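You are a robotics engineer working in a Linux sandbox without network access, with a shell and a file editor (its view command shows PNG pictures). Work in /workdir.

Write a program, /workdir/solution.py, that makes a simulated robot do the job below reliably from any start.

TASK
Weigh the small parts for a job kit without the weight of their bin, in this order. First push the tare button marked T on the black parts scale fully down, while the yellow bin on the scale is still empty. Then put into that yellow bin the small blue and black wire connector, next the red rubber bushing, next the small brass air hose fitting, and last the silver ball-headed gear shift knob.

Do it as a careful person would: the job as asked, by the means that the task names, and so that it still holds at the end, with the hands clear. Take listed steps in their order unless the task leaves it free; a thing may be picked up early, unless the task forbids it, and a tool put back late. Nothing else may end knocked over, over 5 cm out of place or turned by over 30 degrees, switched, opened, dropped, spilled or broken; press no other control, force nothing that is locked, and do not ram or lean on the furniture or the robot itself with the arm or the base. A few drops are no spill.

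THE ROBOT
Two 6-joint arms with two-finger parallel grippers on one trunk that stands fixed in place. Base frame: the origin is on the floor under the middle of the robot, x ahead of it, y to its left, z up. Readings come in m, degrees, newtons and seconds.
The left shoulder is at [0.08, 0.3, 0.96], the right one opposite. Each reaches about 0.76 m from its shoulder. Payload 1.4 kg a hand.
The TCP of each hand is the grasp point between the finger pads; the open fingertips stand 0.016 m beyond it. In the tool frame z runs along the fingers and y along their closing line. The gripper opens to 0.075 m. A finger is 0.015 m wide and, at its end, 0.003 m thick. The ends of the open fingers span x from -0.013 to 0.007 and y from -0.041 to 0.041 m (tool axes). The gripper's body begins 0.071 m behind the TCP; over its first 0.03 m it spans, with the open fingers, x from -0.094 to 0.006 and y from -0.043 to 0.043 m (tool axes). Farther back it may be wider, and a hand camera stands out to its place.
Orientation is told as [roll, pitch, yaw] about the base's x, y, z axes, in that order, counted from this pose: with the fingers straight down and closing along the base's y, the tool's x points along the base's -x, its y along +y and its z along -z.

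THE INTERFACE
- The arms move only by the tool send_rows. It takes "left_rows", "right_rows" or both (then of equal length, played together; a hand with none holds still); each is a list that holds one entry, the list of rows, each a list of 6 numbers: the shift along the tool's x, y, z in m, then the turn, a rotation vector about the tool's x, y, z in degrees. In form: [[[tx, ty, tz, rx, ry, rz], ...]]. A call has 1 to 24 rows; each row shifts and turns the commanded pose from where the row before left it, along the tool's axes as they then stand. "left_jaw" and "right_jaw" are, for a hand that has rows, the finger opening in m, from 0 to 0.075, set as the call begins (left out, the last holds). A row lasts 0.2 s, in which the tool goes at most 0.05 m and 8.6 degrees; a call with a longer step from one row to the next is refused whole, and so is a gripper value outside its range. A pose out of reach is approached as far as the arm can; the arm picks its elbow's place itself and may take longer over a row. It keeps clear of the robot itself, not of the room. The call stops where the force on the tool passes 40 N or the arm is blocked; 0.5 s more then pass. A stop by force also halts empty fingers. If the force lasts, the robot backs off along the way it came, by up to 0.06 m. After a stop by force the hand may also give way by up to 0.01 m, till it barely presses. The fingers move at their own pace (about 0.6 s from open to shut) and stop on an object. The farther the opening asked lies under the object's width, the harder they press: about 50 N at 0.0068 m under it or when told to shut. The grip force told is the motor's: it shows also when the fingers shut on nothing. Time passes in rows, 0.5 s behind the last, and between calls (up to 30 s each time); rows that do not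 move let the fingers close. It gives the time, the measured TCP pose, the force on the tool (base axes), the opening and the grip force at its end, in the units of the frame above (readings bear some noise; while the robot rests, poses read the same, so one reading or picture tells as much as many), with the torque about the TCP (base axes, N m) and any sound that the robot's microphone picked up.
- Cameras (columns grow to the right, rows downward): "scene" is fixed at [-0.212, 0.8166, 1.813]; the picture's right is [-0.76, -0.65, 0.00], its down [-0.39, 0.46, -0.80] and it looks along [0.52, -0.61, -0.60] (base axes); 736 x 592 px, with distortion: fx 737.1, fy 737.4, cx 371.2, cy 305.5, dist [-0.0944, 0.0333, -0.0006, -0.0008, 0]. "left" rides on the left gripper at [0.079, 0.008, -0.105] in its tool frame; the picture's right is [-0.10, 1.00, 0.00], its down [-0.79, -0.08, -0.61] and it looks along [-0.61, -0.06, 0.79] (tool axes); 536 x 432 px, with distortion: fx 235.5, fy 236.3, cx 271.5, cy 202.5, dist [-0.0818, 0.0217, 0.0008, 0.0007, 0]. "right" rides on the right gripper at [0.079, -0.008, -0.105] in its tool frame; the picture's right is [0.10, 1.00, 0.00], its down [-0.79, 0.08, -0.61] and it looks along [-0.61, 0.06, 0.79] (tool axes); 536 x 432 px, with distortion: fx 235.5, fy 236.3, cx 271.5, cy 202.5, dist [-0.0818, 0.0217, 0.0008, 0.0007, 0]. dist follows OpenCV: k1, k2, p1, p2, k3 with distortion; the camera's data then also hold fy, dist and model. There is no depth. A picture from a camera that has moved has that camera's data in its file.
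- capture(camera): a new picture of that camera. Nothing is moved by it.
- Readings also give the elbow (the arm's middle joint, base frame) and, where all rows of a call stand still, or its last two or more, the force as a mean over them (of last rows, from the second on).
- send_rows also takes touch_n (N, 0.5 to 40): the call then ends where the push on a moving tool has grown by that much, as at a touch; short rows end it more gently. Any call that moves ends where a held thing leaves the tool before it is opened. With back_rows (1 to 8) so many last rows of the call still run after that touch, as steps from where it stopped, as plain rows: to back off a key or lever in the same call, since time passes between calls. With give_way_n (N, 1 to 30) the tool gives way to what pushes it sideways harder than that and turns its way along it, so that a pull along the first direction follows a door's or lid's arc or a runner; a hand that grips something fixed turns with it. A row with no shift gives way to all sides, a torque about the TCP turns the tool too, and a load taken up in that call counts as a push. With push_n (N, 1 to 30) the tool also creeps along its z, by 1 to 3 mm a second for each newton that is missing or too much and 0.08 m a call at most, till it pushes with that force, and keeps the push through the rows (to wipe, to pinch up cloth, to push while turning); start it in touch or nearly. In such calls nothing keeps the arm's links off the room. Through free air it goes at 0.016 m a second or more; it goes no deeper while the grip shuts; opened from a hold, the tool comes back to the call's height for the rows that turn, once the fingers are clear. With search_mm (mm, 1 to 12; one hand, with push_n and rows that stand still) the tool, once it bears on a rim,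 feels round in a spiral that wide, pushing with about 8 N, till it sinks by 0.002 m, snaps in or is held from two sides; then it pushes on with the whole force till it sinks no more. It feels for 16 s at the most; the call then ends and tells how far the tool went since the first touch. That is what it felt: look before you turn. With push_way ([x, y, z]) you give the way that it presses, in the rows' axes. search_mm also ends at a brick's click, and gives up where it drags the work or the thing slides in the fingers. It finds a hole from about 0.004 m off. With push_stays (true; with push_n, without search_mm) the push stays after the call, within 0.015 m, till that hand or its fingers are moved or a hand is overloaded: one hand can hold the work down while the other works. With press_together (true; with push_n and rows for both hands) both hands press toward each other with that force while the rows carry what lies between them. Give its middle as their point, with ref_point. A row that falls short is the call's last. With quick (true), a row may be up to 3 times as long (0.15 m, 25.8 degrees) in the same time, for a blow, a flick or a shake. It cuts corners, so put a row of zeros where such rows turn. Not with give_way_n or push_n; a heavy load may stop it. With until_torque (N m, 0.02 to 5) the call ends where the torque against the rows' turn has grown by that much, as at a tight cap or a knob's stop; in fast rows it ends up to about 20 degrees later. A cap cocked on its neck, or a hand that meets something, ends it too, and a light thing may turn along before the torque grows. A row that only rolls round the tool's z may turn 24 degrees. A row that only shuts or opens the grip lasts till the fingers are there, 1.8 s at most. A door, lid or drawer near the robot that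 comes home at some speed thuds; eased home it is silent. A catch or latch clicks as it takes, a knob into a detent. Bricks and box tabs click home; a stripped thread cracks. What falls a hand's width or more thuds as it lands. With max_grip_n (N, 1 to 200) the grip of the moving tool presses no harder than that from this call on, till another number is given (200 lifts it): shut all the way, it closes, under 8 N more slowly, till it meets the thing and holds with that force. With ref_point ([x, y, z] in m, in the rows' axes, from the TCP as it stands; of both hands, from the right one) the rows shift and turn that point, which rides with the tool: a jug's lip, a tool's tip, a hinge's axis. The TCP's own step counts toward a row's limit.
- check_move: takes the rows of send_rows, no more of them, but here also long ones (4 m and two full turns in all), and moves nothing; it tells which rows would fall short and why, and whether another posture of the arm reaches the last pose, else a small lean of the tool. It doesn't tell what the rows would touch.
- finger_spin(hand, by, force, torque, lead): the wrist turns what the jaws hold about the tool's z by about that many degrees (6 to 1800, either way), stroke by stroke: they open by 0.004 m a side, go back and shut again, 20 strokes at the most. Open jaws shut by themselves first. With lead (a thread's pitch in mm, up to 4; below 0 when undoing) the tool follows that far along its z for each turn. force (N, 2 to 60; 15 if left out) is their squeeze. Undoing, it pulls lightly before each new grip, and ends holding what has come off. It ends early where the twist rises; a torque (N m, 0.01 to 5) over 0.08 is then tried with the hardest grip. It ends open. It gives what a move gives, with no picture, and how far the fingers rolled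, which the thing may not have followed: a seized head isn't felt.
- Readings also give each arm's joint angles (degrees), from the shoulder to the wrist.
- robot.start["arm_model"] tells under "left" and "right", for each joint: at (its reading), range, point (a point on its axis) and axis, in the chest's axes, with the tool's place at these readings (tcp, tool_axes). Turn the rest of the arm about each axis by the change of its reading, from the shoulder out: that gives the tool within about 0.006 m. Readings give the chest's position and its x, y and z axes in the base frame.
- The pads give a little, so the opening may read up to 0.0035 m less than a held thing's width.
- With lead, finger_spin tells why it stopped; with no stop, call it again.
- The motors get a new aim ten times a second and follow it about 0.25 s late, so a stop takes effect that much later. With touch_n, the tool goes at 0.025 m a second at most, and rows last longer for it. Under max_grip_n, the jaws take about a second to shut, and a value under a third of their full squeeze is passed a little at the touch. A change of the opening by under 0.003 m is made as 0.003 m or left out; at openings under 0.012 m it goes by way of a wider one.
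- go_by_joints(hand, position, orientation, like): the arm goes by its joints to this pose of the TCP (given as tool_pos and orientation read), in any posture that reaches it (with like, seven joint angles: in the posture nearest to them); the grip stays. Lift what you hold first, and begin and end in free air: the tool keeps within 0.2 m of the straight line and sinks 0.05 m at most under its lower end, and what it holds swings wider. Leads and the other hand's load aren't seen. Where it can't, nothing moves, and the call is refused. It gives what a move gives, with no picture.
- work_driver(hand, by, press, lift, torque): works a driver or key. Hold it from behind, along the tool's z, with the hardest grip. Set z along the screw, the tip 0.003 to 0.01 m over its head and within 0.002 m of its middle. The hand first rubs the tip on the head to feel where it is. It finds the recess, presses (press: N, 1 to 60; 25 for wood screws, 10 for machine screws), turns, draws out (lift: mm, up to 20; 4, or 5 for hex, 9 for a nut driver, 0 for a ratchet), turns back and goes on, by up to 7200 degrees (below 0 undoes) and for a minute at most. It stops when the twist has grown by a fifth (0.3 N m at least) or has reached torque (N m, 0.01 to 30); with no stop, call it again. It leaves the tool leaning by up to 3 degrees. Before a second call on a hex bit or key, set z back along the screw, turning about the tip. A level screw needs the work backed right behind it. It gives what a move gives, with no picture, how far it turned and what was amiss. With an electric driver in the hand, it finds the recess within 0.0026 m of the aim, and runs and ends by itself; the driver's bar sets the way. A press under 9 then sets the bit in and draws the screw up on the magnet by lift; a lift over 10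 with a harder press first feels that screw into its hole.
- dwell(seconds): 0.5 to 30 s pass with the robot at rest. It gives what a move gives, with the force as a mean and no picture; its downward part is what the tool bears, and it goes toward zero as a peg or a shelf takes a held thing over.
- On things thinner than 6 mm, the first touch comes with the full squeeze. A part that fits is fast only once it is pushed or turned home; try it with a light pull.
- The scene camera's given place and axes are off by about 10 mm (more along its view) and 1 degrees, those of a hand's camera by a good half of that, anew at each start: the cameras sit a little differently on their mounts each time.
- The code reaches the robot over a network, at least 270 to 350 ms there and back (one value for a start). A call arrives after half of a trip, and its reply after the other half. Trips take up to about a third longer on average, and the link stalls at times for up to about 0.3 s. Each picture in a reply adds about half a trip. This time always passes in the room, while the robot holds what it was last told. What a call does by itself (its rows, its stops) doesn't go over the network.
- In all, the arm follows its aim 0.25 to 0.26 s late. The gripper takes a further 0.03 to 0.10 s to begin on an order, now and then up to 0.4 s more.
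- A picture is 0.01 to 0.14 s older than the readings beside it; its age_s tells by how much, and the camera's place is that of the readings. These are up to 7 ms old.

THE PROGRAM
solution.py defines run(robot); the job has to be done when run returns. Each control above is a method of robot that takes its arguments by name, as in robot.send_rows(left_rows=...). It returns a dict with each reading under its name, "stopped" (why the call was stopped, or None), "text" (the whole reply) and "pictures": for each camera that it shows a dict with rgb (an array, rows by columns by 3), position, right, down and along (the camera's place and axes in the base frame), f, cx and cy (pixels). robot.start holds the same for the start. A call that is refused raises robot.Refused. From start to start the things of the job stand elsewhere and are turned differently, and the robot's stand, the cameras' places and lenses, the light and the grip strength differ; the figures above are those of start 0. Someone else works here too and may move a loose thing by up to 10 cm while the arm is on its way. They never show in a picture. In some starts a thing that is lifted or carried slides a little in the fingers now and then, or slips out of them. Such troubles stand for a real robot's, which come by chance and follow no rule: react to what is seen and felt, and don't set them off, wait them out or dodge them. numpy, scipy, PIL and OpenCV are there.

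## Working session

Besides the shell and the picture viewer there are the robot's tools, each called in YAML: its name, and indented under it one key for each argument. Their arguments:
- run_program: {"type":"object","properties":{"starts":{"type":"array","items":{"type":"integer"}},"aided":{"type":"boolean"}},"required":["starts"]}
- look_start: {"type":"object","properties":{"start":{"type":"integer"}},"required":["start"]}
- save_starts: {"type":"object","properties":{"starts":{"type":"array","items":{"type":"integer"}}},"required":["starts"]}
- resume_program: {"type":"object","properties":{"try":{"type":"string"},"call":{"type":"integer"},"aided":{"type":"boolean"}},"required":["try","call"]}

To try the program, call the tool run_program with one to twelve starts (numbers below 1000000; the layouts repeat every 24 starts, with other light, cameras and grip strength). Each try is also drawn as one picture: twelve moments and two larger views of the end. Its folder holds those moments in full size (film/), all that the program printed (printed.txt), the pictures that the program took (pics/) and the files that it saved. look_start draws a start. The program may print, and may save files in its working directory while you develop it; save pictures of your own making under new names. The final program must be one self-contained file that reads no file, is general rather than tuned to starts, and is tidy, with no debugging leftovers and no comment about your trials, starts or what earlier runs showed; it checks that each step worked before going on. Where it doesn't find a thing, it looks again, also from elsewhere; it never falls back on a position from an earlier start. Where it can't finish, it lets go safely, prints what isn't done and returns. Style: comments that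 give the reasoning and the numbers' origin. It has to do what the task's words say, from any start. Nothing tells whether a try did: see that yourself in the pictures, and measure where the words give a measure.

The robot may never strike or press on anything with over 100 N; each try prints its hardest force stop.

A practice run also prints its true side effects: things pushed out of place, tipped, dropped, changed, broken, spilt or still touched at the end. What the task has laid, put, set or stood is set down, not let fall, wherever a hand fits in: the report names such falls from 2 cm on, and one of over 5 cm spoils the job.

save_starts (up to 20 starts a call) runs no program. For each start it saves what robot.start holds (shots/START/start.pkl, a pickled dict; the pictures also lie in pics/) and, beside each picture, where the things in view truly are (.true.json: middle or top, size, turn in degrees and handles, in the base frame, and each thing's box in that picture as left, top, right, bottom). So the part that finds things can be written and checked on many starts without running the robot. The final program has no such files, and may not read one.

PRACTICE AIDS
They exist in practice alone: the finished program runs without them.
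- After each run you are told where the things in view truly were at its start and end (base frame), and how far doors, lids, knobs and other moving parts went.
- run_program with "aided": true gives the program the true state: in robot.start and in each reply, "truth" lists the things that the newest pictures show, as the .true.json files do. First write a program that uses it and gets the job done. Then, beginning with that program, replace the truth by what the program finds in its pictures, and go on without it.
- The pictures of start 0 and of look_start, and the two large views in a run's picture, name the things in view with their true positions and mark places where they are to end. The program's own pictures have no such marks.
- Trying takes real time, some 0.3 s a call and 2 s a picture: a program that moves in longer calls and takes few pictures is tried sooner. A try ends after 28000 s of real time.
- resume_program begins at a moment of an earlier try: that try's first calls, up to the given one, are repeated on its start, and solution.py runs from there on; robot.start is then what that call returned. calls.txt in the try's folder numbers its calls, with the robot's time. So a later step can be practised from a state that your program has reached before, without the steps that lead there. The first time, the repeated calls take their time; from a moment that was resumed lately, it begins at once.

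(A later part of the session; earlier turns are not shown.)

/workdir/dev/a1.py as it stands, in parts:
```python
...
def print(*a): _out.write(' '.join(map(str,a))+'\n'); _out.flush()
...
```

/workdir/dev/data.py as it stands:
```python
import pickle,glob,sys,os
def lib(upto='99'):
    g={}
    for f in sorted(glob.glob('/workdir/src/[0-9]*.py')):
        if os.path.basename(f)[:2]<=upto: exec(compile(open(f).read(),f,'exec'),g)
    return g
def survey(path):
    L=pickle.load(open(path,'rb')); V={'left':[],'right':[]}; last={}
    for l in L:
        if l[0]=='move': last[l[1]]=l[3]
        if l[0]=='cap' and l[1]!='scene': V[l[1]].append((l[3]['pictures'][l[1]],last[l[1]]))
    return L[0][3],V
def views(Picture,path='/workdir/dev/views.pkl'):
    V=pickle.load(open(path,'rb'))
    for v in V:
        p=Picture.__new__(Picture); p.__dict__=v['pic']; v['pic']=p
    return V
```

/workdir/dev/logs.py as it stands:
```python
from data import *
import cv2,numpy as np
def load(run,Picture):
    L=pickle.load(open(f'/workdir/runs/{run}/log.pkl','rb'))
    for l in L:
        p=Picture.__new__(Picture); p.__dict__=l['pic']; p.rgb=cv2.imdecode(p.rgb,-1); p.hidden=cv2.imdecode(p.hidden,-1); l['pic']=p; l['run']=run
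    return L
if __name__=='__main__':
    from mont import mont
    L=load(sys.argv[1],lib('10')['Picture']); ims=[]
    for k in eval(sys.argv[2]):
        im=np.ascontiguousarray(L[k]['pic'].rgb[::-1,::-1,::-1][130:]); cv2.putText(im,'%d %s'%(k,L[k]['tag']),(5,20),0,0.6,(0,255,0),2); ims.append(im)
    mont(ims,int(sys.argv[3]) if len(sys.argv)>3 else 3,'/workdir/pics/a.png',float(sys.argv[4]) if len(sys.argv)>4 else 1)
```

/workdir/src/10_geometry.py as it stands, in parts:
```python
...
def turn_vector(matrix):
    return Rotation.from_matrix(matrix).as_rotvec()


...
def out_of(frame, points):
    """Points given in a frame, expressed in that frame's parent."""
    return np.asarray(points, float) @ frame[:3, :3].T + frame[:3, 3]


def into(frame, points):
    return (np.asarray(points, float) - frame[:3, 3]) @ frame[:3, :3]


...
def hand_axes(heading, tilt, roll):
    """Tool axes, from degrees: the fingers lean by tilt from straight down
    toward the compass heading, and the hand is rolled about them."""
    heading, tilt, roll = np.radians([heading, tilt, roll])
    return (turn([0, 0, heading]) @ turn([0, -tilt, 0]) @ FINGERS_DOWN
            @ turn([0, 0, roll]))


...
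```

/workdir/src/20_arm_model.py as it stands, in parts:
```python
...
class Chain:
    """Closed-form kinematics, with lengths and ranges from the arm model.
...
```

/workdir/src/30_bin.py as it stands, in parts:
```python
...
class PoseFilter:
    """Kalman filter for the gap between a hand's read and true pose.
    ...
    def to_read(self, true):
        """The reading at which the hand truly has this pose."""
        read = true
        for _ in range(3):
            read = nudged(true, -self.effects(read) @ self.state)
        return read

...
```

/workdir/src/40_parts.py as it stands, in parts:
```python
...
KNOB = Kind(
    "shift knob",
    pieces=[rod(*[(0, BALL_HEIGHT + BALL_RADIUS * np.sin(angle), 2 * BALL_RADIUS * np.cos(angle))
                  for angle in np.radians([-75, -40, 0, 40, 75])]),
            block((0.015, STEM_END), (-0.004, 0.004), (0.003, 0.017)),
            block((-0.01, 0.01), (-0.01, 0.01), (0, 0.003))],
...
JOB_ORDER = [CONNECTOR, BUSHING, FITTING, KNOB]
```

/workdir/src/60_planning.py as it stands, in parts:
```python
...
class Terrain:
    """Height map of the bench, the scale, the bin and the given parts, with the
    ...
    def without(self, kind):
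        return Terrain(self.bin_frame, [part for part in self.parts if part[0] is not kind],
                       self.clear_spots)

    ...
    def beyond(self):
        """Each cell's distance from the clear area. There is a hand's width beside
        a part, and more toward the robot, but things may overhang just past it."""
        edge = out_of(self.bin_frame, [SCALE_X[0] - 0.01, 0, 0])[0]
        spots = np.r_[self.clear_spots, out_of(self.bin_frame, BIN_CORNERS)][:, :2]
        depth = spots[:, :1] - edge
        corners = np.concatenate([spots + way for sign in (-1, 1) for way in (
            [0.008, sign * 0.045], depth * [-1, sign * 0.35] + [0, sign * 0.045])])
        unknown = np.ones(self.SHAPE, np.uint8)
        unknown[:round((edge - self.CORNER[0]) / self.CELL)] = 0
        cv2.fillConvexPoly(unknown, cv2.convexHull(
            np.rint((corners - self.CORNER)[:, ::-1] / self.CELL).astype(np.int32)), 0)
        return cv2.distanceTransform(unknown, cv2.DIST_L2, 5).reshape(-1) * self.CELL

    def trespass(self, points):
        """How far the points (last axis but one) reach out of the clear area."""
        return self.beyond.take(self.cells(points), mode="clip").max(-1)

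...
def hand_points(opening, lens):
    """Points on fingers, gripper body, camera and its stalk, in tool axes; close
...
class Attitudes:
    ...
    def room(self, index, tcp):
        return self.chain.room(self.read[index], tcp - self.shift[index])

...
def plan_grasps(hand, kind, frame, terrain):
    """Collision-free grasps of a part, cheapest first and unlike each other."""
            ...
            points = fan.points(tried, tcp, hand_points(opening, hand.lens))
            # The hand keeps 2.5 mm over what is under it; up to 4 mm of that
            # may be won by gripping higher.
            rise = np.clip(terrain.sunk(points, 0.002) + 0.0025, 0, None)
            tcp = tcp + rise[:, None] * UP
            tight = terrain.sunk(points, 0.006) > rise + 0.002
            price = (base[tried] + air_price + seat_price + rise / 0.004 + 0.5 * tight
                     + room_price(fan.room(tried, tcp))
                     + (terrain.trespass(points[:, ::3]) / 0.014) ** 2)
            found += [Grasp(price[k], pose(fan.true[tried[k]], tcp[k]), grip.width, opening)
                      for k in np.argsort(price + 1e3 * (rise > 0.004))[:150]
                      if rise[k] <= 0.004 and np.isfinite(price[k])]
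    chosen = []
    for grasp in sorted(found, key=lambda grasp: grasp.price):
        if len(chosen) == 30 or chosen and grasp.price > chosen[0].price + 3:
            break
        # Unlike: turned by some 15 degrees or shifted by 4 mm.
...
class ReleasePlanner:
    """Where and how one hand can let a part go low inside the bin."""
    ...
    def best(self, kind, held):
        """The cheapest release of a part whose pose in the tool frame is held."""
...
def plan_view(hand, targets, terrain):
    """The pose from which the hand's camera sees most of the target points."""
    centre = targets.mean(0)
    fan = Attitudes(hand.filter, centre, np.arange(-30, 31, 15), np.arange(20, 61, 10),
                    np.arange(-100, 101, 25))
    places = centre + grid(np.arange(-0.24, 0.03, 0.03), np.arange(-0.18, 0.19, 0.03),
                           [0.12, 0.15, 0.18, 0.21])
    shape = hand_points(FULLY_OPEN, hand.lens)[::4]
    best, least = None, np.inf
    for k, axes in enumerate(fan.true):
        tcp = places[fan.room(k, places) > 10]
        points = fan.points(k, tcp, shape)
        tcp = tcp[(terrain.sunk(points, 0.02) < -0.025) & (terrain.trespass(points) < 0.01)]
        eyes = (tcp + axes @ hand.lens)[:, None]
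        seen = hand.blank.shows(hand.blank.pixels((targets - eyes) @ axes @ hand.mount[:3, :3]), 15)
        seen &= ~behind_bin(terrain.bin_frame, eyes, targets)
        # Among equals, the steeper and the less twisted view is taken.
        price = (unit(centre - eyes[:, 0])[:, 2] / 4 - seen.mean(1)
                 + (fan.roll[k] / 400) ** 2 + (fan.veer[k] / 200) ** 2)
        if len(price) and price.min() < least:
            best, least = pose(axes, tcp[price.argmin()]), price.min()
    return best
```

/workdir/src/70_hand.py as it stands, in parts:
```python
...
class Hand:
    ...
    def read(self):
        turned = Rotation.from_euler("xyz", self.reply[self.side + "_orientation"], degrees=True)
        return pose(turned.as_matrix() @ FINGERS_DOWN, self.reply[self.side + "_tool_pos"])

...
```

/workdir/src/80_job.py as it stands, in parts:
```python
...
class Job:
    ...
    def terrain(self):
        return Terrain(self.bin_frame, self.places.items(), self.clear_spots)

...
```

```bash
cd /workdir; cat tab.py; python tab.py
```

```text
import pickle, json, glob, numpy as np, sys
ss=sorted(int(p.split('/')[1]) for p in glob.glob('shots/*/start.pkl'))
for s in ss:
    d=pickle.load(open(f'shots/{s}/start.pkl','rb'))
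    T={}
    for c in ['scene','left','right']:
        for t in json.load(open(f'shots/{s}/pics/000_{c}.true.json'))['things']: T.setdefault(t['name'],t)
    p=d['pictures']['scene']
    print(s,'cam',p['position'],p['along'],p['f'],p['rgb'].shape, d['pictures']['left']['f'],d['pictures']['left']['rgb'].shape,'L',d['left_tool_pos'],'R',d['right_tool_pos'],d['chest position'])
    for n in ['parts scale','parts bin','parts scale tare button','wire connector','sway bar bushing','air fitting','shift knob']:
        t=T.pop(n,None)
        print('    ',n, t and (t['centre'],t.get('size'),t.get('yaw'),t.get('tilt')))
    print('     others',[(n,t['centre']) for n,t in T.items()])
0 cam [-0.212   0.8166  1.813 ] [ 0.5205 -0.6054 -0.6021] 737.1 (592, 736, 3) 235.5 (432, 536, 3) L [0.3054, 0.2981, 0.8866] R [0.3064, -0.3005, 0.8846] [0.0001, 0.0, 0.96]
     parts scale ([0.58, 0.04, 0.939], [0.17, 0.22, 0.018], -90.0, 0)
     parts bin ([0.598, 0.04, 0.986], [0.105, 0.18, 0.075], 180.0, 0)
     parts scale tare button ([0.494, -0.015, 0.949], None, None, None)
     wire connector ([0.49, -0.146, 0.947], [0.051, 0.02, 0.033], -6.0, 0)
     sway bar bushing ([0.617, -0.146, 0.943], [0.037, 0.037, 0.027], 3.0, 0)
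     air fitting ([0.515, 0.384, 0.949], [0.019, 0.016, 0.038], -102.0, 0)
     shift knob ([0.574, 0.192, 0.947], [0.072, 0.034, 0.034], 102.0, 0)
     others [('onboard air compressor', [0.67, -0.312, 0.984]), ('wheel cleaner bottle', [0.577, 0.513, 1.042]), ('shop vacuum switch', [0.582, 0.025, 0.677]), ('vacuum floor nozzle', [0.694, 0.218, 0.673])]
1 cam [ 0.6508 -1.0013  1.7286] [-0.1412  0.8253 -0.5468] 737.1 (592, 736, 3) 235.5 (432, 536, 3) L [0.3964, 0.3005, 0.8868] R [0.3975, -0.303, 0.8843] [-0.0001, -0.0, 0.9598]
     parts scale ([0.63, -0.01, 0.939], [0.17, 0.22, 0.018], -90.0, 0)
     parts bin ([0.648, -0.01, 0.986], [0.105, 0.18, 0.075], 180.0, 0)
     parts scale tare button ([0.544, -0.065, 0.949], None, None, None)
     wire connector ([0.561, -0.149, 0.947], [0.051, 0.02, 0.033], -93.0, 0)
     sway bar bushing ([0.598, -0.217, 0.943], [0.037, 0.037, 0.027], 153.0, 0)
     air fitting ([0.68, 0.138, 0.949], [0.019, 0.016, 0.038], -171.0, 0)
     shift knob ([0.545, 0.164, 0.947], [0.072, 0.034, 0.034], 78.0, 0)
     others [('wheel cleaner bottle', [0.627, 0.463, 1.042]), ('onboard air compressor', [0.72, -0.362, 0.984]), ('race number card', [0.703, -0.042, 0.93]), ('sunglasses', [0.795, -0.21, 0.95]), ('shop vacuum switch', [0.632, -0.025, 0.677]), ('vacuum floor nozzle', [0.744, 0.168, 0.673]), ('bench vise screw handle', [0.461, 0.72, 0.94])]
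2 cam [ 0.7861 -0.4911  1.72  ] [-0.3641  0.5506 -0.7512] 713.8 (592, 736, 3) 235.5 (432, 536, 3) L [0.3975, 0.2969, 0.8844] R [0.3989, -0.2963, 0.8838] [-0.0001, 0.0, 0.96]
     parts scale ([0.63, 0.04, 0.939], [0.17, 0.22, 0.018], -90.0, 0)
     parts bin ([0.648, 0.04, 0.986], [0.105, 0.18, 0.075], 180.0, 0)
     parts scale tare button ([0.544, -0.015, 0.949], None, None, None)
     wire connector ([0.599, -0.203, 0.947], [0.051, 0.02, 0.033], 169.0, 0)
     sway bar bushing ([0.562, -0.117, 0.943], [0.037, 0.037, 0.027], -106.0, 0)
     air fitting ([0.63, 0.209, 0.949], [0.019, 0.016, 0.038], 134.0, 0)
     shift knob ([0.558, 0.198, 0.947], [0.072, 0.034, 0.034], 69.0, 0)
     others [('onboard air compressor', [0.72, -0.312, 0.984]), ('wheel cleaner bottle', [0.627, 0.513, 1.042]), ('vacuum floor nozzle', [0.744, 0.218, 0.673]), ('shop vacuum switch', [0.632, 0.025, 0.677]), ('bench grinder switch', [0.809, 0.315, 0.961]), ('race number card', [0.703, 0.008, 0.93]), ('sunglasses', [0.795, -0.16, 0.95])]
3 cam [ 0.4274 -0.718   1.6136] [ 0.131   0.7501 -0.6482] 663.6 (592, 736, 3) 235.5 (432, 536, 3) L [0.3964, 0.2988, 0.8861] R [0.3971, -0.3008, 0.8843] [-0.0, 0.0, 0.9599]
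     parts scale ([0.63, -0.11, 0.939], [0.17, 0.22, 0.018], -90.0, 0)
     parts bin ([0.648, -0.11, 0.986], [0.105, 0.18, 0.075], 180.0, 0)
     parts scale tare button ([0.544, -0.165, 0.949], None, None, None)
     wire connector ([0.586, -0.305, 0.947], [0.051, 0.02, 0.033], 121.0, 0)
     sway bar bushing ([0.685, -0.326, 0.943], [0.037, 0.037, 0.027], 128.0, 0)
     air fitting ([0.616, 0.201, 0.949], [0.019, 0.016, 0.038], 133.0, 0)
     shift knob ([0.71, 0.053, 0.947], [0.072, 0.034, 0.034], 7.0, 0)
     others [('wheel cleaner bottle', [0.627, 0.363, 1.042]), ('bench vise screw handle', [0.461, 0.62, 0.94]), ('race number card', [0.703, -0.142, 0.93]), ('onboard air compressor', [0.72, -0.462, 0.984]), ('shop vacuum switch', [0.632, -0.125, 0.677]), ('bench vise jaw', [0.55, 0.62, 1.014]), ('sunglasses', [0.795, -0.31, 0.95])]
4 cam [0.2624 0.469  1.7949] [ 0.2187 -0.564  -0.7963] 706.6 (592, 736, 3) 235.5 (432, 536, 3) L [0.3056, 0.3012, 0.8846] R [0.3068, -0.3007, 0.8847] [0.0, -0.0, 0.96]
     parts scale ([0.58, -0.01, 0.939], [0.17, 0.22, 0.018], -90.0, 0)
     parts bin ([0.598, -0.01, 0.986], [0.105, 0.18, 0.075], 180.0, 0)
     parts scale tare button ([0.494, -0.065, 0.949], None, None, None)
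     wire connector ([0.498, -0.209, 0.947], [0.051, 0.02, 0.033], 112.0, 0)
     sway bar bushing ([0.57, -0.223, 0.943], [0.037, 0.037, 0.027], -150.0, 0)
     air fitting ([0.603, 0.263, 0.949], [0.019, 0.016, 0.038], -17.0, 0)
     shift knob ([0.552, 0.138, 0.947], [0.072, 0.034, 0.034], -170.0, 0)
     others [('wheel cleaner bottle', [0.577, 0.463, 1.042]), ('onboard air compressor', [0.67, -0.362, 0.984]), ('race number card', [0.653, -0.042, 0.93]), ('shop vacuum switch', [0.582, -0.025, 0.677])]
5 cam [0.7521 0.6937 1.5167] [-0.2641 -0.8307 -0.4901] 708.7 (592, 736, 3) 235.5 (432, 536, 3) L [0.3976, 0.2995, 0.8856] R [0.3985, -0.2976, 0.8845] [0.0001, -0.0, 0.9599]
     parts scale ([0.63, -0.06, 0.939], [0.17, 0.22, 0.018], -90.0, 0)
     parts bin ([0.648, -0.06, 0.986], [0.105, 0.18, 0.075], 180.0, 0)
     parts scale tare button ([0.544, -0.115, 0.949], None, None, None)
     wire connector ([0.541, -0.208, 0.947], [0.051, 0.02, 0.033], -35.0, 0)
     sway bar bushing ([0.646, -0.275, 0.943], [0.037, 0.037, 0.027], 42.0, 0)
     air fitting ([0.587, 0.184, 0.949], [0.019, 0.016, 0.038], -125.0, 0)
     shift knob ([0.701, 0.081, 0.947], [0.072, 0.034, 0.034], 43.0, 0)
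     others [('wheel cleaner bottle', [0.627, 0.413, 1.042]), ('onboard air compressor', [0.72, -0.412, 0.984]), ('race number card', [0.703, -0.092, 0.93]), ('shop vacuum switch', [0.632, -0.075, 0.677]), ('sunglasses', [0.795, -0.26, 0.95]), ('bench grinder switch', [0.809, 0.215, 0.961]), ('vacuum floor nozzle', [0.744, 0.118, 0.673])]
6 cam [ 0.4733 -0.708   1.5728] [-0.0634  0.8312 -0.5523] 713.8 (592, 736, 3) 235.5 (432, 536, 3) L [0.3068, 0.3001, 0.8852] R [0.3061, -0.2998, 0.8845] [0.0, -0.0, 0.96]
     parts scale ([0.58, 0.04, 0.939], [0.17, 0.22, 0.018], -90.0, 0)
     parts bin ([0.598, 0.04, 0.986], [0.105, 0.18, 0.075], 180.0, 0)
     parts scale tare button ([0.494, -0.015, 0.949], None, None, None)
     wire connector ([0.511, -0.141, 0.947], [0.051, 0.02, 0.033], -57.0, 0)
     sway bar bushing ([0.58, -0.168, 0.943], [0.037, 0.037, 0.027], 127.0, 0)
     air fitting ([0.6, 0.196, 0.949], [0.019, 0.016, 0.038], -31.0, 0)
     shift knob ([0.519, 0.195, 0.947], [0.072, 0.034, 0.034], 100.0, 0)
     others [('onboard air compressor', [0.67, -0.312, 0.984]), ('wheel cleaner bottle', [0.577, 0.513, 1.042]), ('shop vacuum switch', [0.582, 0.025, 0.677]), ('vacuum floor nozzle', [0.694, 0.218, 0.673])]
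7 cam [ 0.1422 -0.6106  1.6138] [ 0.3797  0.6354 -0.6724] 550.0 (592, 736, 3) 235.5 (432, 536, 3) L [0.3029, 0.3, 0.8866] R [0.3078, -0.3002, 0.8845] [0.0001, 0.0002, 0.9599]
     parts scale ([0.58, -0.06, 0.939], [0.17, 0.22, 0.018], -90.0, 0)
     parts bin ([0.598, -0.06, 0.986], [0.105, 0.18, 0.075], 180.0, 0)
     parts scale tare button ([0.494, -0.115, 0.949], None, None, None)
     wire connector ([0.531, -0.265, 0.947], [0.051, 0.02, 0.033], 78.0, 0)
     sway bar bushing ([0.591, -0.216, 0.943], [0.037, 0.037, 0.027], 101.0, 0)
     air fitting ([0.634, 0.228, 0.949], [0.019, 0.016, 0.038], 17.0, 0)
     shift knob ([0.627, 0.091, 0.947], [0.072, 0.034, 0.034], 26.0, 0)
     others [('wheel cleaner bottle', [0.577, 0.413, 1.042]), ('onboard air compressor', [0.67, -0.412, 0.984]), ('bench vise screw handle', [0.411, 0.67, 0.94]), ('race number card', [0.653, -0.092, 0.93]), ('shop vacuum switch', [0.582, -0.075, 0.677]), ('bench vise jaw', [0.5, 0.67, 1.014]), ('sunglasses', [0.745, -0.26, 0.95])]
8 cam [ 1.0159 -0.4818  1.5564] [-0.5972  0.5614 -0.5729] 693.6 (592, 736, 3) 235.5 (432, 536, 3) L [0.397, 0.3026, 0.8858] R [0.3984, -0.2953, 0.8848] [0.0002, 0.0, 0.9601]
     parts scale ([0.63, 0.04, 0.939], [0.17, 0.22, 0.018], -90.0, 0)
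     parts bin ([0.648, 0.04, 0.986], [0.105, 0.18, 0.075], 180.0, 0)
     parts scale tare button ([0.544, -0.015, 0.949], None, None, None)
     wire connector ([0.555, -0.191, 0.947], [0.051, 0.02, 0.033], 172.0, 0)
     sway bar bushing ([0.657, -0.19, 0.943], [0.037, 0.037, 0.027], -54.0, 0)
     air fitting ([0.652, 0.342, 0.949], [0.019, 0.016, 0.038], 43.0, 0)
     shift knob ([0.638, 0.183, 0.947], [0.072, 0.034, 0.034], 46.0, 0)
     others [('onboard air compressor', [0.72, -0.312, 0.984]), ('wheel cleaner bottle', [0.627, 0.513, 1.042]), ('vacuum floor nozzle', [0.744, 0.218, 0.673]), ('shop vacuum switch', [0.632, 0.025, 0.677]), ('race number card', [0.703, 0.008, 0.93]), ('sunglasses', [0.795, -0.16, 0.95])]
9 cam [0.1713 0.5051 1.6974] [ 0.3671 -0.5576 -0.7445] 558.9 (592, 736, 3) 235.5 (432, 536, 3) L [0.3976, 0.2975, 0.8863] R [0.3976, -0.3006, 0.8844] [-0.0, 0.0002, 0.96]
     parts scale ([0.63, -0.01, 0.939], [0.17, 0.22, 0.018], -90.0, 0)
     parts bin ([0.648, -0.01, 0.986], [0.105, 0.18, 0.075], 180.0, 0)
     parts scale tare button ([0.544, -0.065, 0.949], None, None, None)
     wire connector ([0.569, -0.198, 0.947], [0.051, 0.02, 0.033], -167.0, 0)
     sway bar bushing ([0.651, -0.169, 0.943], [0.037, 0.037, 0.027], 167.0, 0)
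     air fitting ([0.616, 0.297, 0.949], [0.019, 0.016, 0.038], -88.0, 0)
     shift knob ([0.618, 0.15, 0.947], [0.072, 0.034, 0.034], 71.0, 0)
     others [('wheel cleaner bottle', [0.627, 0.463, 1.042]), ('onboard air compressor', [0.72, -0.362, 0.984]), ('race number card', [0.703, -0.042, 0.93]), ('sunglasses', [0.795, -0.21, 0.95]), ('shop vacuum switch', [0.632, -0.025, 0.677]), ('bench grinder switch', [0.809, 0.265, 0.961]), ('vacuum floor nozzle', [0.744, 0.168, 0.673])]
10 cam [ 0.7722 -0.613   1.6258] [-0.3401  0.6284 -0.6995] 628.2 (592, 736, 3) 235.5 (432, 536, 3) L [0.3993, 0.2968, 0.8861] R [0.3976, -0.2979, 0.8846] [0.0001, -0.0001, 0.96]
     parts scale ([0.63, -0.06, 0.939], [0.17, 0.22, 0.018], -90.0, 0)
     parts bin ([0.648, -0.06, 0.986], [0.105, 0.18, 0.075], 180.0, 0)
     parts scale tare button ([0.544, -0.115, 0.949], None, None, None)
     wire connector ([0.657, -0.291, 0.947], [0.051, 0.02, 0.033], 126.0, 0)
     sway bar bushing ([0.56, -0.222, 0.943], [0.037, 0.037, 0.027], 43.0, 0)
     air fitting ([0.519, 0.211, 0.949], [0.019, 0.016, 0.038], 146.0, 0)
     shift knob ([0.54, 0.081, 0.947], [0.072, 0.034, 0.034], 152.0, 0)
     others [('wheel cleaner bottle', [0.627, 0.413, 1.042]), ('onboard air compressor', [0.72, -0.412, 0.984]), ('race number card', [0.703, -0.092, 0.93]), ('bench vise screw handle', [0.461, 0.67, 0.94]), ('shop vacuum switch', [0.632, -0.075, 0.677]), ('sunglasses', [0.795, -0.26, 0.95]), ('bench vise jaw', [0.55, 0.67, 1.014]), ('bench grinder switch', [0.809, 0.215, 0.961]), ('vacuum floor nozzle', [0.744, 0.118, 0.673])]
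11 cam [ 0.9819 -0.4152  1.6296] [-0.6004  0.463  -0.652 ] 705.6 (592, 736, 3) 235.5 (432, 536, 3) L [0.307, 0.3006, 0.885] R [0.3072, -0.3005, 0.8846] [0.0001, 0.0001, 0.9599]
     parts scale ([0.58, -0.01, 0.939], [0.17, 0.22, 0.018], -90.0, 0)
     parts bin ([0.598, -0.01, 0.986], [0.105, 0.18, 0.075], 180.0, 0)
     parts scale tare button ([0.494, -0.065, 0.949], None, None, None)
     wire connector ([0.528, -0.179, 0.947], [0.051, 0.02, 0.033], -69.0, 0)
     sway bar bushing ([0.619, -0.188, 0.943], [0.037, 0.037, 0.027], 148.0, 0)
     air fitting ([0.521, 0.324, 0.949], [0.019, 0.016, 0.038], -127.0, 0)
     shift knob ([0.53, 0.161, 0.947], [0.072, 0.034, 0.034], 22.0, 0)
     others [('wheel cleaner bottle', [0.577, 0.463, 1.042]), ('onboard air compressor', [0.67, -0.362, 0.984]), ('race number card', [0.653, -0.042, 0.93]), ('bench vise screw handle', [0.411, 0.72, 0.94])]
12 cam [0.2374 0.4889 1.7773] [ 0.2566 -0.6427 -0.7219] 737.1 (592, 736, 3) 235.5 (432, 536, 3) L [0.3062, 0.3029, 0.885] R [0.3033, -0.3023, 0.8843] [-0.0001, -0.0, 0.9602]
     parts scale ([0.58, -0.06, 0.939], [0.17, 0.22, 0.018], -90.0, 0)
     parts bin ([0.598, -0.06, 0.986], [0.105, 0.18, 0.075], 180.0, 0)
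     parts scale tare button ([0.494, -0.115, 0.949], None, None, None)
     wire connector ([0.497, -0.275, 0.947], [0.051, 0.02, 0.033], -147.0, 0)
     sway bar bushing ([0.615, -0.271, 0.943], [0.037, 0.037, 0.027], 118.0, 0)
     air fitting ([0.616, 0.131, 0.949], [0.019, 0.016, 0.038], 89.0, 0)
     shift knob ([0.632, 0.069, 0.947], [0.072, 0.034, 0.034], -166.0, 0)
     others [('wheel cleaner bottle', [0.577, 0.413, 1.042]), ('onboard air compressor', [0.67, -0.412, 0.984]), ('race number card', [0.653, -0.092, 0.93]), ('shop vacuum switch', [0.582, -0.075, 0.677]), ('sunglasses', [0.745, -0.26, 0.95])]
13 cam [ 0.1623 -0.405   1.8123] [ 0.3648  0.4997 -0.7856] 737.1 (592, 736, 3) 235.5 (432, 536, 3) L [0.306, 0.3025, 0.8852] R [0.3064, -0.2986, 0.8844] [0.0, -0.0, 0.9601]
     parts scale ([0.58, 0.04, 0.939], [0.17, 0.22, 0.018], -90.0, 0)
     parts bin ([0.598, 0.04, 0.986], [0.105, 0.18, 0.075], 180.0, 0)
     parts scale tare button ([0.494, -0.015, 0.949], None, None, None)
     wire connector ([0.586, -0.102, 0.947], [0.051, 0.02, 0.033], 12.0, 0)
     sway bar bushing ([0.562, -0.175, 0.943], [0.037, 0.037, 0.027], -119.0, 0)
     air fitting ([0.479, 0.372, 0.949], [0.019, 0.016, 0.038], -74.0, 0)
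     shift knob ([0.6, 0.218, 0.947], [0.072, 0.034, 0.034], 64.0, 0)
     others [('onboard air compressor', [0.67, -0.312, 0.984]), ('wheel cleaner bottle', [0.577, 0.513, 1.042]), ('shop vacuum switch', [0.582, 0.025, 0.677]), ('vacuum floor nozzle', [0.694, 0.218, 0.673])]
14 cam [-0.0127 -0.4535  1.6588] [ 0.5428  0.4611 -0.7019] 561.1 (592, 736, 3) 235.5 (432, 536, 3) L [0.3927, 0.3023, 0.8925] R [0.3061, -0.3003, 0.8844] [-0.0001, 0.0, 0.96]
     parts scale ([0.58, -0.06, 0.939], [0.17, 0.22, 0.018], -90.0, 0)
     parts bin ([0.598, -0.06, 0.986], [0.105, 0.18, 0.075], 180.0, 0)
     parts scale tare button ([0.494, -0.115, 0.949], None, None, None)
     wire connector ([0.54, -0.215, 0.947], [0.051, 0.02, 0.033], 116.0, 0)
     sway bar bushing ([0.626, -0.245, 0.943], [0.037, 0.037, 0.027], 23.0, 0)
     air fitting ([0.586, 0.171, 0.949], [0.019, 0.016, 0.038], 147.0, 0)
     shift knob ([0.509, 0.096, 0.947], [0.072, 0.034, 0.034], 87.0, 0)
     others [('wheel cleaner bottle', [0.577, 0.413, 1.042]), ('bench vise screw handle', [0.411, 0.67, 0.94]), ('onboard air compressor', [0.67, -0.412, 0.984]), ('bench grinder switch', [0.759, 0.215, 0.961]), ('bench vise jaw', [0.5, 0.67, 1.014]), ('race number card', [0.653, -0.092, 0.93]), ('vacuum floor nozzle', [0.694, 0.118, 0.673]), ('shop vacuum switch', [0.582, -0.075, 0.677]), ('sunglasses', [0.745, -0.26, 0.95])]
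15 cam [0.5929 0.6811 1.6891] [-0.1783 -0.6596 -0.7302] 606.7 (592, 736, 3) 235.5 (432, 536, 3) L [0.3077, 0.3025, 0.8846] R [0.3056, -0.3003, 0.8844] [-0.0001, -0.0, 0.9599]
     parts scale ([0.58, 0.04, 0.939], [0.17, 0.22, 0.018], -90.0, 0)
     parts bin ([0.598, 0.04, 0.986], [0.105, 0.18, 0.075], 180.0, 0)
     parts scale tare button ([0.494, -0.015, 0.949], None, None, None)
     wire connector ([0.539, -0.183, 0.947], [0.051, 0.02, 0.033], 71.0, 0)
     sway bar bushing ([0.595, -0.151, 0.943], [0.037, 0.037, 0.027], -117.0, 0)
     air fitting ([0.532, 0.365, 0.949], [0.019, 0.016, 0.038], -108.0, 0)
     shift knob ([0.498, 0.194, 0.947], [0.072, 0.034, 0.034], -173.0, 0)
     others [('onboard air compressor', [0.67, -0.312, 0.984]), ('wheel cleaner bottle', [0.577, 0.513, 1.042]), ('shop vacuum switch', [0.582, 0.025, 0.677]), ('vacuum floor nozzle', [0.694, 0.218, 0.673])]
16 cam [0.7888 0.401  1.7913] [-0.2968 -0.4811 -0.8249] 642.9 (592, 736, 3) 235.5 (432, 536, 3) L [0.3963, 0.2997, 0.8928] R [0.3981, -0.3028, 0.8845] [-0.0001, 0.0001, 0.9599]
     parts scale ([0.63, -0.06, 0.939], [0.17, 0.22, 0.018], -90.0, 0)
     parts bin ([0.648, -0.06, 0.986], [0.105, 0.18, 0.075], 180.0, 0)
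     parts scale tare button ([0.544, -0.115, 0.949], None, None, None)
     wire connector ([0.548, -0.188, 0.947], [0.051, 0.02, 0.033], 79.0, 0)
     sway bar bushing ([0.581, -0.26, 0.943], [0.037, 0.037, 0.027], -4.0, 0)
     air fitting ([0.621, 0.214, 0.949], [0.019, 0.016, 0.038], -32.0, 0)
     shift knob ([0.697, 0.096, 0.947], [0.072, 0.034, 0.034], -79.0, 0)
     others [('wheel cleaner bottle', [0.627, 0.413, 1.042]), ('onboard air compressor', [0.72, -0.412, 0.984]), ('race number card', [0.703, -0.092, 0.93]), ('shop vacuum switch', [0.632, -0.075, 0.677]), ('sunglasses', [0.795, -0.26, 0.95]), ('bench grinder switch', [0.809, 0.215, 0.961]), ('vacuum floor nozzle', [0.744, 0.118, 0.673])]
17 cam [ 0.6689 -0.6275  1.6541] [-0.2353  0.7147 -0.6586] 730.9 (592, 736, 3) 235.5 (432, 536, 3) L [0.3078, 0.3002, 0.8855] R [0.3059, -0.299, 0.8847] [0.0001, 0.0, 0.9599]
     parts scale ([0.58, 0.04, 0.939], [0.17, 0.22, 0.018], -90.0, 0)
     parts bin ([0.598, 0.04, 0.986], [0.105, 0.18, 0.075], 180.0, 0)
     parts scale tare button ([0.494, -0.015, 0.949], None, None, None)
     wire connector ([0.533, -0.128, 0.947], [0.051, 0.02, 0.033], -104.0, 0)
     sway bar bushing ([0.623, -0.164, 0.943], [0.037, 0.037, 0.027], -127.0, 0)
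     air fitting ([0.483, 0.298, 0.949], [0.019, 0.016, 0.038], -112.0, 0)
     shift knob ([0.661, 0.182, 0.947], [0.072, 0.034, 0.034], 114.0, 0)
     others [('onboard air compressor', [0.67, -0.312, 0.984]), ('wheel cleaner bottle', [0.577, 0.513, 1.042]), ('shop vacuum switch', [0.582, 0.025, 0.677]), ('vacuum floor nozzle', [0.694, 0.218, 0.673])]
18 cam [ 0.852  -0.4577  1.6421] [-0.5174  0.5182 -0.681 ] 689.8 (592, 736, 3) 235.5 (432, 536, 3) L [0.3064, 0.3025, 0.885] R [0.3059, -0.303, 0.8847] [0.0001, -0.0001, 0.9601]
     parts scale ([0.53, -0.01, 0.939], [0.17, 0.22, 0.018], -90.0, 0)
     parts bin ([0.548, -0.01, 0.986], [0.105, 0.18, 0.075], 180.0, 0)
     parts scale tare button ([0.444, -0.065, 0.949], None, None, None)
     wire connector ([0.497, -0.236, 0.947], [0.051, 0.02, 0.033], 82.0, 0)
     sway bar bushing ([0.578, -0.184, 0.943], [0.037, 0.037, 0.027], 180.0, 0)
     air fitting ([0.587, 0.283, 0.949], [0.019, 0.016, 0.038], -45.0, 0)
     shift knob ([0.585, 0.131, 0.947], [0.072, 0.034, 0.034], 102.0, 0)
     others [('wheel cleaner bottle', [0.527, 0.463, 1.042]), ('onboard air compressor', [0.62, -0.362, 0.984]), ('race number card', [0.603, -0.042, 0.93]), ('sunglasses', [0.695, -0.21, 0.95]), ('shop vacuum switch', [0.532, -0.025, 0.677]), ('vacuum floor nozzle', [0.644, 0.168, 0.673]), ('bench vise screw handle', [0.361, 0.72, 0.94])]
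19 cam [ 0.1967 -0.535   1.7207] [ 0.3434  0.6447 -0.683 ] 737.1 (592, 736, 3) 235.5 (432, 536, 3) L [0.3076, 0.3004, 0.885] R [0.3049, -0.3004, 0.8845] [-0.0, -0.0002, 0.96]
     parts scale ([0.58, 0.04, 0.939], [0.17, 0.22, 0.018], -90.0, 0)
     parts bin ([0.598, 0.04, 0.986], [0.105, 0.18, 0.075], 180.0, 0)
     parts scale tare button ([0.494, -0.015, 0.949], None, None, None)
     wire connector ([0.491, -0.131, 0.947], [0.051, 0.02, 0.033], 84.0, 0)
     sway bar bushing ([0.632, -0.194, 0.943], [0.037, 0.037, 0.027], 164.0, 0)
     air fitting ([0.578, 0.257, 0.949], [0.019, 0.016, 0.038], -33.0, 0)
     shift knob ([0.528, 0.19, 0.947], [0.072, 0.034, 0.034], 36.0, 0)
     others [('onboard air compressor', [0.67, -0.312, 0.984]), ('wheel cleaner bottle', [0.577, 0.513, 1.042]), ('shop vacuum switch', [0.582, 0.025, 0.677]), ('vacuum floor nozzle', [0.694, 0.218, 0.673])]
```

```bash
cd /workdir/dev; cat > t8.py <<'EOF'
from data import *; globals().update(lib('70'))
import types
K={k.name:k for k in JOB_ORDER}
def desc(h,T):
    z=T[:3,2]; hd=np.degrees(np.arctan2(z[1],z[0])); tl=np.degrees(np.arccos(-z[2])); rl=np.degrees(turn_vector(hand_axes(hd,tl,0).T@T[:3,:3])[2]); R=h.filter.to_read(T)
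    return 'h%4d t%3d r%4d room%3d'%(hd,tl,rl,h.filter.chain.room(R[:3,:3],R[:3,3]))
st=pickle.load(open('../shots/0/start.pkl','rb'))
PL=pickle.load(open(f'../runs/{sys.argv[1]}/plans.pkl','rb')); q=[q for q in PL if q['kind']=='shift knob'][0]; k=KNOB
B=q['bin']; f=PoseFilter(Chain(st,q['side']),B); f.state=q['state']; h=types.SimpleNamespace(filter=f,lens=q['mount'][:3,3]); F=q['frame']
parts=[(K[n],fr) for n,fr in q.get('parts') or q['others']+[(k.name,F)]]; first=PL[0]
clear=q.get('clear',np.array([out_of(fr,K[n].pivot) for n,fr in first.get('others',[])+[(first['kind'],first['frame']),(k.name,F)]]))
T=Terrain(B,parts,clear); RP=ReleasePlanner(h,T.without(k),0.032)
for g in plan_grasps(h,k,F,T):
    r=RP.best(k,np.linalg.inv(g.tool)@F); P=out_of(g.tool,hand_points(g.opening,h.lens)); hi=P[P[:,2]>0.98]
    print('g%.1f o%d'%(g.price,g.opening*1000),desc(h,g.tool),(into(g.tool,out_of(F,k.pivot))*1000).round(),'tres %d xmax %d'%(T.trespass(P)*1000,into(B,hi)[:,0].max()*1000),r and 'r%.1f fall %d'%(r.price,r.fall*1000))
EOF
sed -i 's|(terrain.trespass(points\[:, ::3\]) / 0.014) \*\* 2)|(terrain.trespass(points[:, ::3]) / 0.005) ** 2)|' ../src/60_planning.py; python t8.py 011_start41
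```

```text
g4.6 o44 h -21 t 50 r  -1 room 36 [ 2.  0. 11.] tres 8 xmax 83 r3.0 fall 13
g5.0 o44 h -21 t 50 r  -1 room 36 [-1.  0.  7.] tres 10 xmax 84 r2.9 fall 12
```

View /workdir/runs/011_start41/film.png

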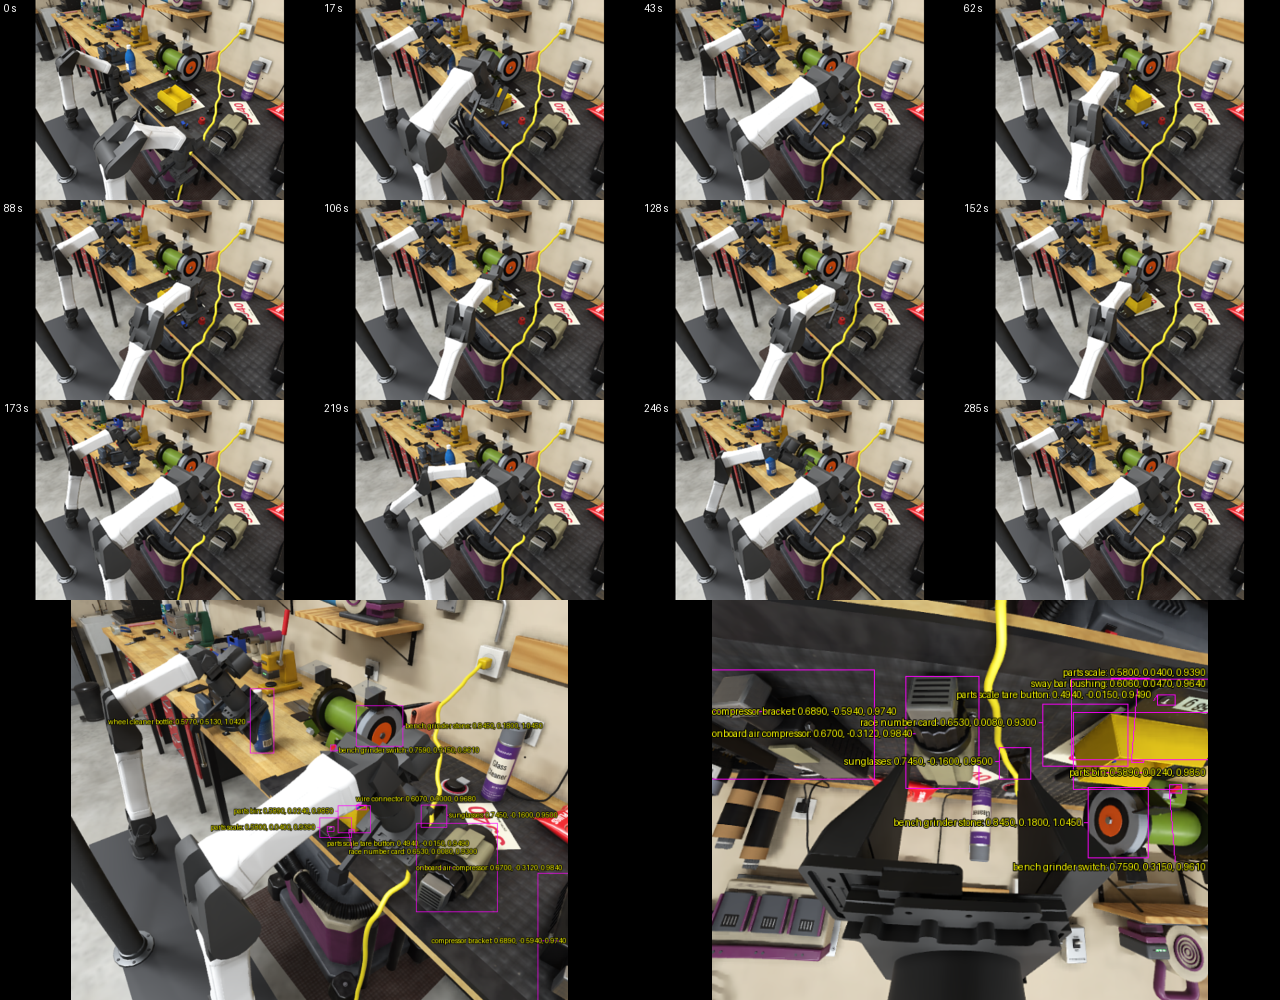

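```bash
cd /workdir/dev; python - <<'EOF'
p='../src/60_planning.py'; s=open(p).read()
s=s.replace("[0.008, sign * 0.045], depth * [-1, sign * 0.35] + [0, sign * 0.045])])","[0.008, sign * 0.05], depth * [-1, sign * 0.35] + [0, sign * 0.05])])")
s=s.replace("(terrain.trespass(points) < 0.01)","(terrain.trespass(points) < 0.005)")
open(p,'w').write(s)
EOF
python t7.py cbfk 011_start41 011_start40 011_start26 011_start30 > /tmp/a.txt & python t7.py cbfk 011_start32 011_start33 011_start35 011_start38 > /tmp/b.txt; wait; cat /tmp/a.txt /tmp/b.txt
```

```text
41 conn [ -64. -170.] g1.9 w8 o32 h   2 t 20 r  14 room 22 tres 0 xmax -2 | r5.0 fall 18 h  44 t 43 r -60 room 10 12s
41 bush [  25. -204.] g1.6 w33 o57 h  13 t 48 r  -1 room 45 tres 4 xmax 38 | r3.8 fall 9 h  31 t 52 r  22 room  4 6s
41 fitt [-112.  259.] g1.0 w11 o35 h   6 t 38 r   0 room 63 tres 7 xmax -81 | r2.2 fall 9 h -40 t 48 r -25 room 14 20s
41 knob [ 69. 123.] g4.6 w32 o44 h -21 t 50 r  -1 room 36 tres 8 xmax 83 | r3.0 fall 13 h -40 t 48 r -25 room 28 7s
40 conn [-100. -128.] g2.2 w8 o32 h  47 t 43 r  -5 room 57 tres 0 xmax -56 | r1.9 fall 12 h  -1 t 53 r  -1 room 16 13s
40 bush [ -67. -201.] g1.4 w33 o57 h  -3 t 42 r   0 room 59 tres 2 xmax -50 | r3.2 fall 10 h  35 t 53 r  25 room 13 6s
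40 fitt [-24. 270.] g1.5 w11 o35 h -11 t 48 r  -1 room 41 tres 2 xmax -11 | r5.6 fall 13 h -45 t 61 r  24 room  6 7s
40 knob [ 43. 175.] g3.6 w32 o56 h  -4 t 55 r -17 room  4 tres 0 xmax 46 | r4.7 fall 20 h -55 t 69 r  27 room 20 3s
26 conn [ -50. -244.] g2.3 w8 o32 h  26 t 43 r  -6 room 59 tres 0 xmax -38 | r11.0 fall 31 h  40 t 55 r  25 room  7 6s
26 bush [ -87. -156.] g1.5 w33 o57 h  17 t 43 r   0 room 58 tres 0 xmax -59 | r7.9 fall 24 h  27 t 59 r  11 room  5 4s
26 fitt [-14. 170.] g1.5 w11 o35 h   5 t 41 r  -2 room 28 tres 2 xmax 8 | r3.0 fall 9 h -62 t 59 r  21 room 19 10s
26 knob [-96. 141.] g1.5 w32 o56 h  27 t 38 r  -1 room 39 tres 0 xmax -53 | r2.9 fall 13 h -37 t 47 r -50 room 12 7s
30 conn [ -86. -181.] g2.2 w8 o32 h  -1 t 21 r   4 room 20 tres 0 xmax -10 | r3.8 fall 17 h  34 t 48 r -21 room 10 11s
30 bush [ -18. -208.] g1.5 w33 o57 h  16 t 45 r  -5 room 57 tres 2 xmax 1 | r4.2 fall 8 h  45 t 56 r  25 room  7 6s
30 fitt [  4. 155.] g1.5 w11 o35 h  -1 t 42 r   1 room 47 tres 4 xmax 19 | r2.4 fall 11 h -62 t 54 r -49 room 20 17s
30 knob [-76. 135.] g0.5 w32 o56 h -28 t 33 r   0 room 52 tres 0 xmax -23 | r2.8 fall 13 h -49 t 45 r -36 room 14 13s
32 conn [ -94. -232.] g2.3 w8 o32 h  25 t 35 r  -2 room 52 tres 0 xmax -66 | r13.0 fall 33 h  39 t 56 r  22 room  9 6s
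32 bush [   9. -230.] g1.8 w33 o57 h -27 t 49 r   1 room 21 tres 0 xmax 29 | r8.1 fall 27 h  26 t 60 r   9 room  9 4s
32 fitt [  7. 301.] g1.0 w11 o35 h   9 t 43 r  -1 room 24 tres 2 xmax 30 | r2.3 fall 9 h -26 t 53 r -37 room 14 10s
32 knob [-22. 127.] g1.2 w32 o56 h -13 t 43 r  -9 room 34 tres 0 xmax -1 | r4.2 fall 17 h -37 t 53 r -36 room 17 6s
33 conn [ -79. -189.] g2.5 w8 o32 h -25 t 36 r   2 room 42 tres 4 xmax -54 | r7.9 fall 24 h  48 t 50 r -62 room 12 8s
33 bush [   3. -159.] g1.5 w33 o57 h  -7 t 45 r   3 room 23 tres 2 xmax 17 | r5.6 fall 18 h  35 t 59 r  20 room 10 5s
33 fitt [-34. 307.] g1.0 w11 o35 h  -8 t 46 r   0 room 50 tres 2 xmax -20 | r4.6 fall 16 h -52 t 57 r  24 room 16 8s
33 knob [-34. 140.] g1.4 w32 o56 h -31 t 37 r  16 room 19 tres 0 xmax 4 | r5.0 fall 22 h -39 t 57 r -46 room 18 5s
35 conn [ -68. -170.] g2.0 w8 o32 h -22 t 29 r   8 room 36 tres 2 xmax -2 | r2.8 fall 13 h   1 t 46 r  -4 room 15 16s
35 bush [  21. -179.] g1.0 w33 o57 h -15 t 41 r   2 room 31 tres 2 xmax 52 | r2.3 fall 4 h  26 t 45 r  20 room 14 7s
35 fitt [-78. 335.] g1.2 w11 o35 h -13 t 48 r   1 room 64 tres 2 xmax -63 | r3.0 fall 9 h -29 t 37 r -45 room 13 14s
35 knob [-87. 163.] g0.5 w32 o56 h  -7 t 33 r  -3 room 53 tres 0 xmax -48 | r3.9 fall 16 h -29 t 37 r -44 room 12 11s
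38 conn [ -59. -155.] g2.1 w8 o32 h   1 t 42 r  -7 room 62 tres 0 xmax -47 | r1.7 fall 11 h  11 t 40 r  12 room 14 21s
38 bush [  28. -185.] g0.9 w33 o57 h   4 t 45 r   0 room 45 tres 2 xmax 41 | r3.0 fall 5 h  34 t 45 r  24 room 17 8s
38 fitt [ -9. 229.] g1.0 w11 o35 h  -9 t 46 r   1 room 50 tres 4 xmax 4 | r4.2 fall 10 h -48 t 48 r  30 room 12 11s
38 knob [-90. 135.] g0.4 w32 o56 h -41 t 25 r   3 room 24 tres 0 xmax -23 | r4.5 fall 20 h -36 t 56 r -40 room 27 6s
```

```bash
cd /workdir/runs; grep -l "left the tool" */out.txt */printed.txt 2>/dev/null; grep -B4 -A6 "left the tool" 00[789]_*/out.txt | cut -c1-220 | head -70
```

```text
008_start1/out.txt
008_start2/out.txt
008_start7/out.txt
009_start7/printed.txt
008_start1/out.txt-   look 10 lifted wire connector 39
008_start1/out.txt-   width 0.0191 in hand [20.7, -0.0, 7.6] exp [15.0, 3.2, 8.5]
008_start1/out.txt-   release 5.9 fall 20 h13 t56 r9 room7 [5.9, -19.8, 35.6]
008_start1/out.txt-   TEXT clock: 60.9 | left_tool_pos: [0.418, 0.2991, 1.1316] | left_orientation: [0.3, -33.0, 0.0] | left_ft_force: [-1.2, -0.6, -1.4] | left_wrist_torque: [0.02, -0.03, 0.03] | left_width: 0.075 | lef
008_start1/out.txt:INTERRUPTED stopped in row 5 (right hand): the held thing left the tool; the commanded pose is now the measured one
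008_start1/out.txt-   look 11 lost wire connector 81
008_start1/out.txt-   look 12 search wire connector 116
008_start1/out.txt-   now [0.591, -0.171, 0.947] 0
008_start1/out.txt-wire connector grasp 6.2 w8 h-4 t18 r90 room12 cpu 3 clock 65.6
008_start1/out.txt-   hover 0.06
008_start1/out.txt-   lower 0.06 err [-0.9, -0.4, 1.8] [-0.1  0.   0.5] lag [3.1, -2.5, -2.1] [ 0.2  0.2 -0.4]
--
008_start2/out.txt-   look 25 lifted shift knob 25
008_start2/out.txt-   width 0.0329 in hand [10.1, 16.3, 1.7] exp [10.2, 15.7, 1.1]
008_start2/out.txt-   release 3.3 fall 15 h-23 t47 r-37 room14 [-15.7, 55.1, 33.0]
008_start2/out.txt-   TEXT clock: 197.1 | left_tool_pos: [0.5681, 0.1679, 1.0237] | left_orientation: [5.2, -43.3, -47.3] | left_ft_force: [-6.4, 2.2, -3.9] | left_wrist_torque: [0.01, -0.02, -0.06] | left_width: 0.0 | l
008_start2/out.txt:INTERRUPTED stopped in row 5 (left hand): the held thing left the tool; the commanded pose is now the measured one
008_start2/out.txt-   look 26 lost shift knob 124
008_start2/out.txt-   look 27 search shift knob 119
008_start2/out.txt-   now [0.57, 0.185, 0.947] 0
008_start2/out.txt-shift knob grasp 0.7 w32 h-45 t26 r5 room19 cpu 5 clock 201.0
008_start2/out.txt-   hover 0.06
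008_start2/out.txt-   lower 0.06 err [-1.0, 0.5, -4.4] [0.1 0.5 0. ] lag [-0.1, 2.0, -9.6] [-0.   0.8 -0.1]
--
008_start7/out.txt-   look 25 lifted shift knob 94
008_start7/out.txt-   width 0.0329 in hand [-5.4, 16.6, 20.1] exp [-4.4, 17.2, 18.5]
008_start7/out.txt-   release 5.0 fall 20 h-43 t49 r-45 room20 [-7.6, 60.2, 38.4]
008_start7/out.txt-   TEXT clock: 212.2 | left_tool_pos: [0.5928, 0.0487, 1.044] | left_orientation: [-23.0, -53.7, -6.5] | left_ft_force: [-0.9, -0.5, 0.4] | left_wrist_torque: [0.04, 0.04, -0.03] | left_width: 0.0 | le
008_start7/out.txt:INTERRUPTED stopped in row 5 (left hand): the held thing left the tool; the commanded pose is now the measured one
008_start7/out.txt-   look 26 lost shift knob 75
008_start7/out.txt-   look 27 search shift knob 134
008_start7/out.txt-   now [0.617, 0.056, 0.943] 97
```

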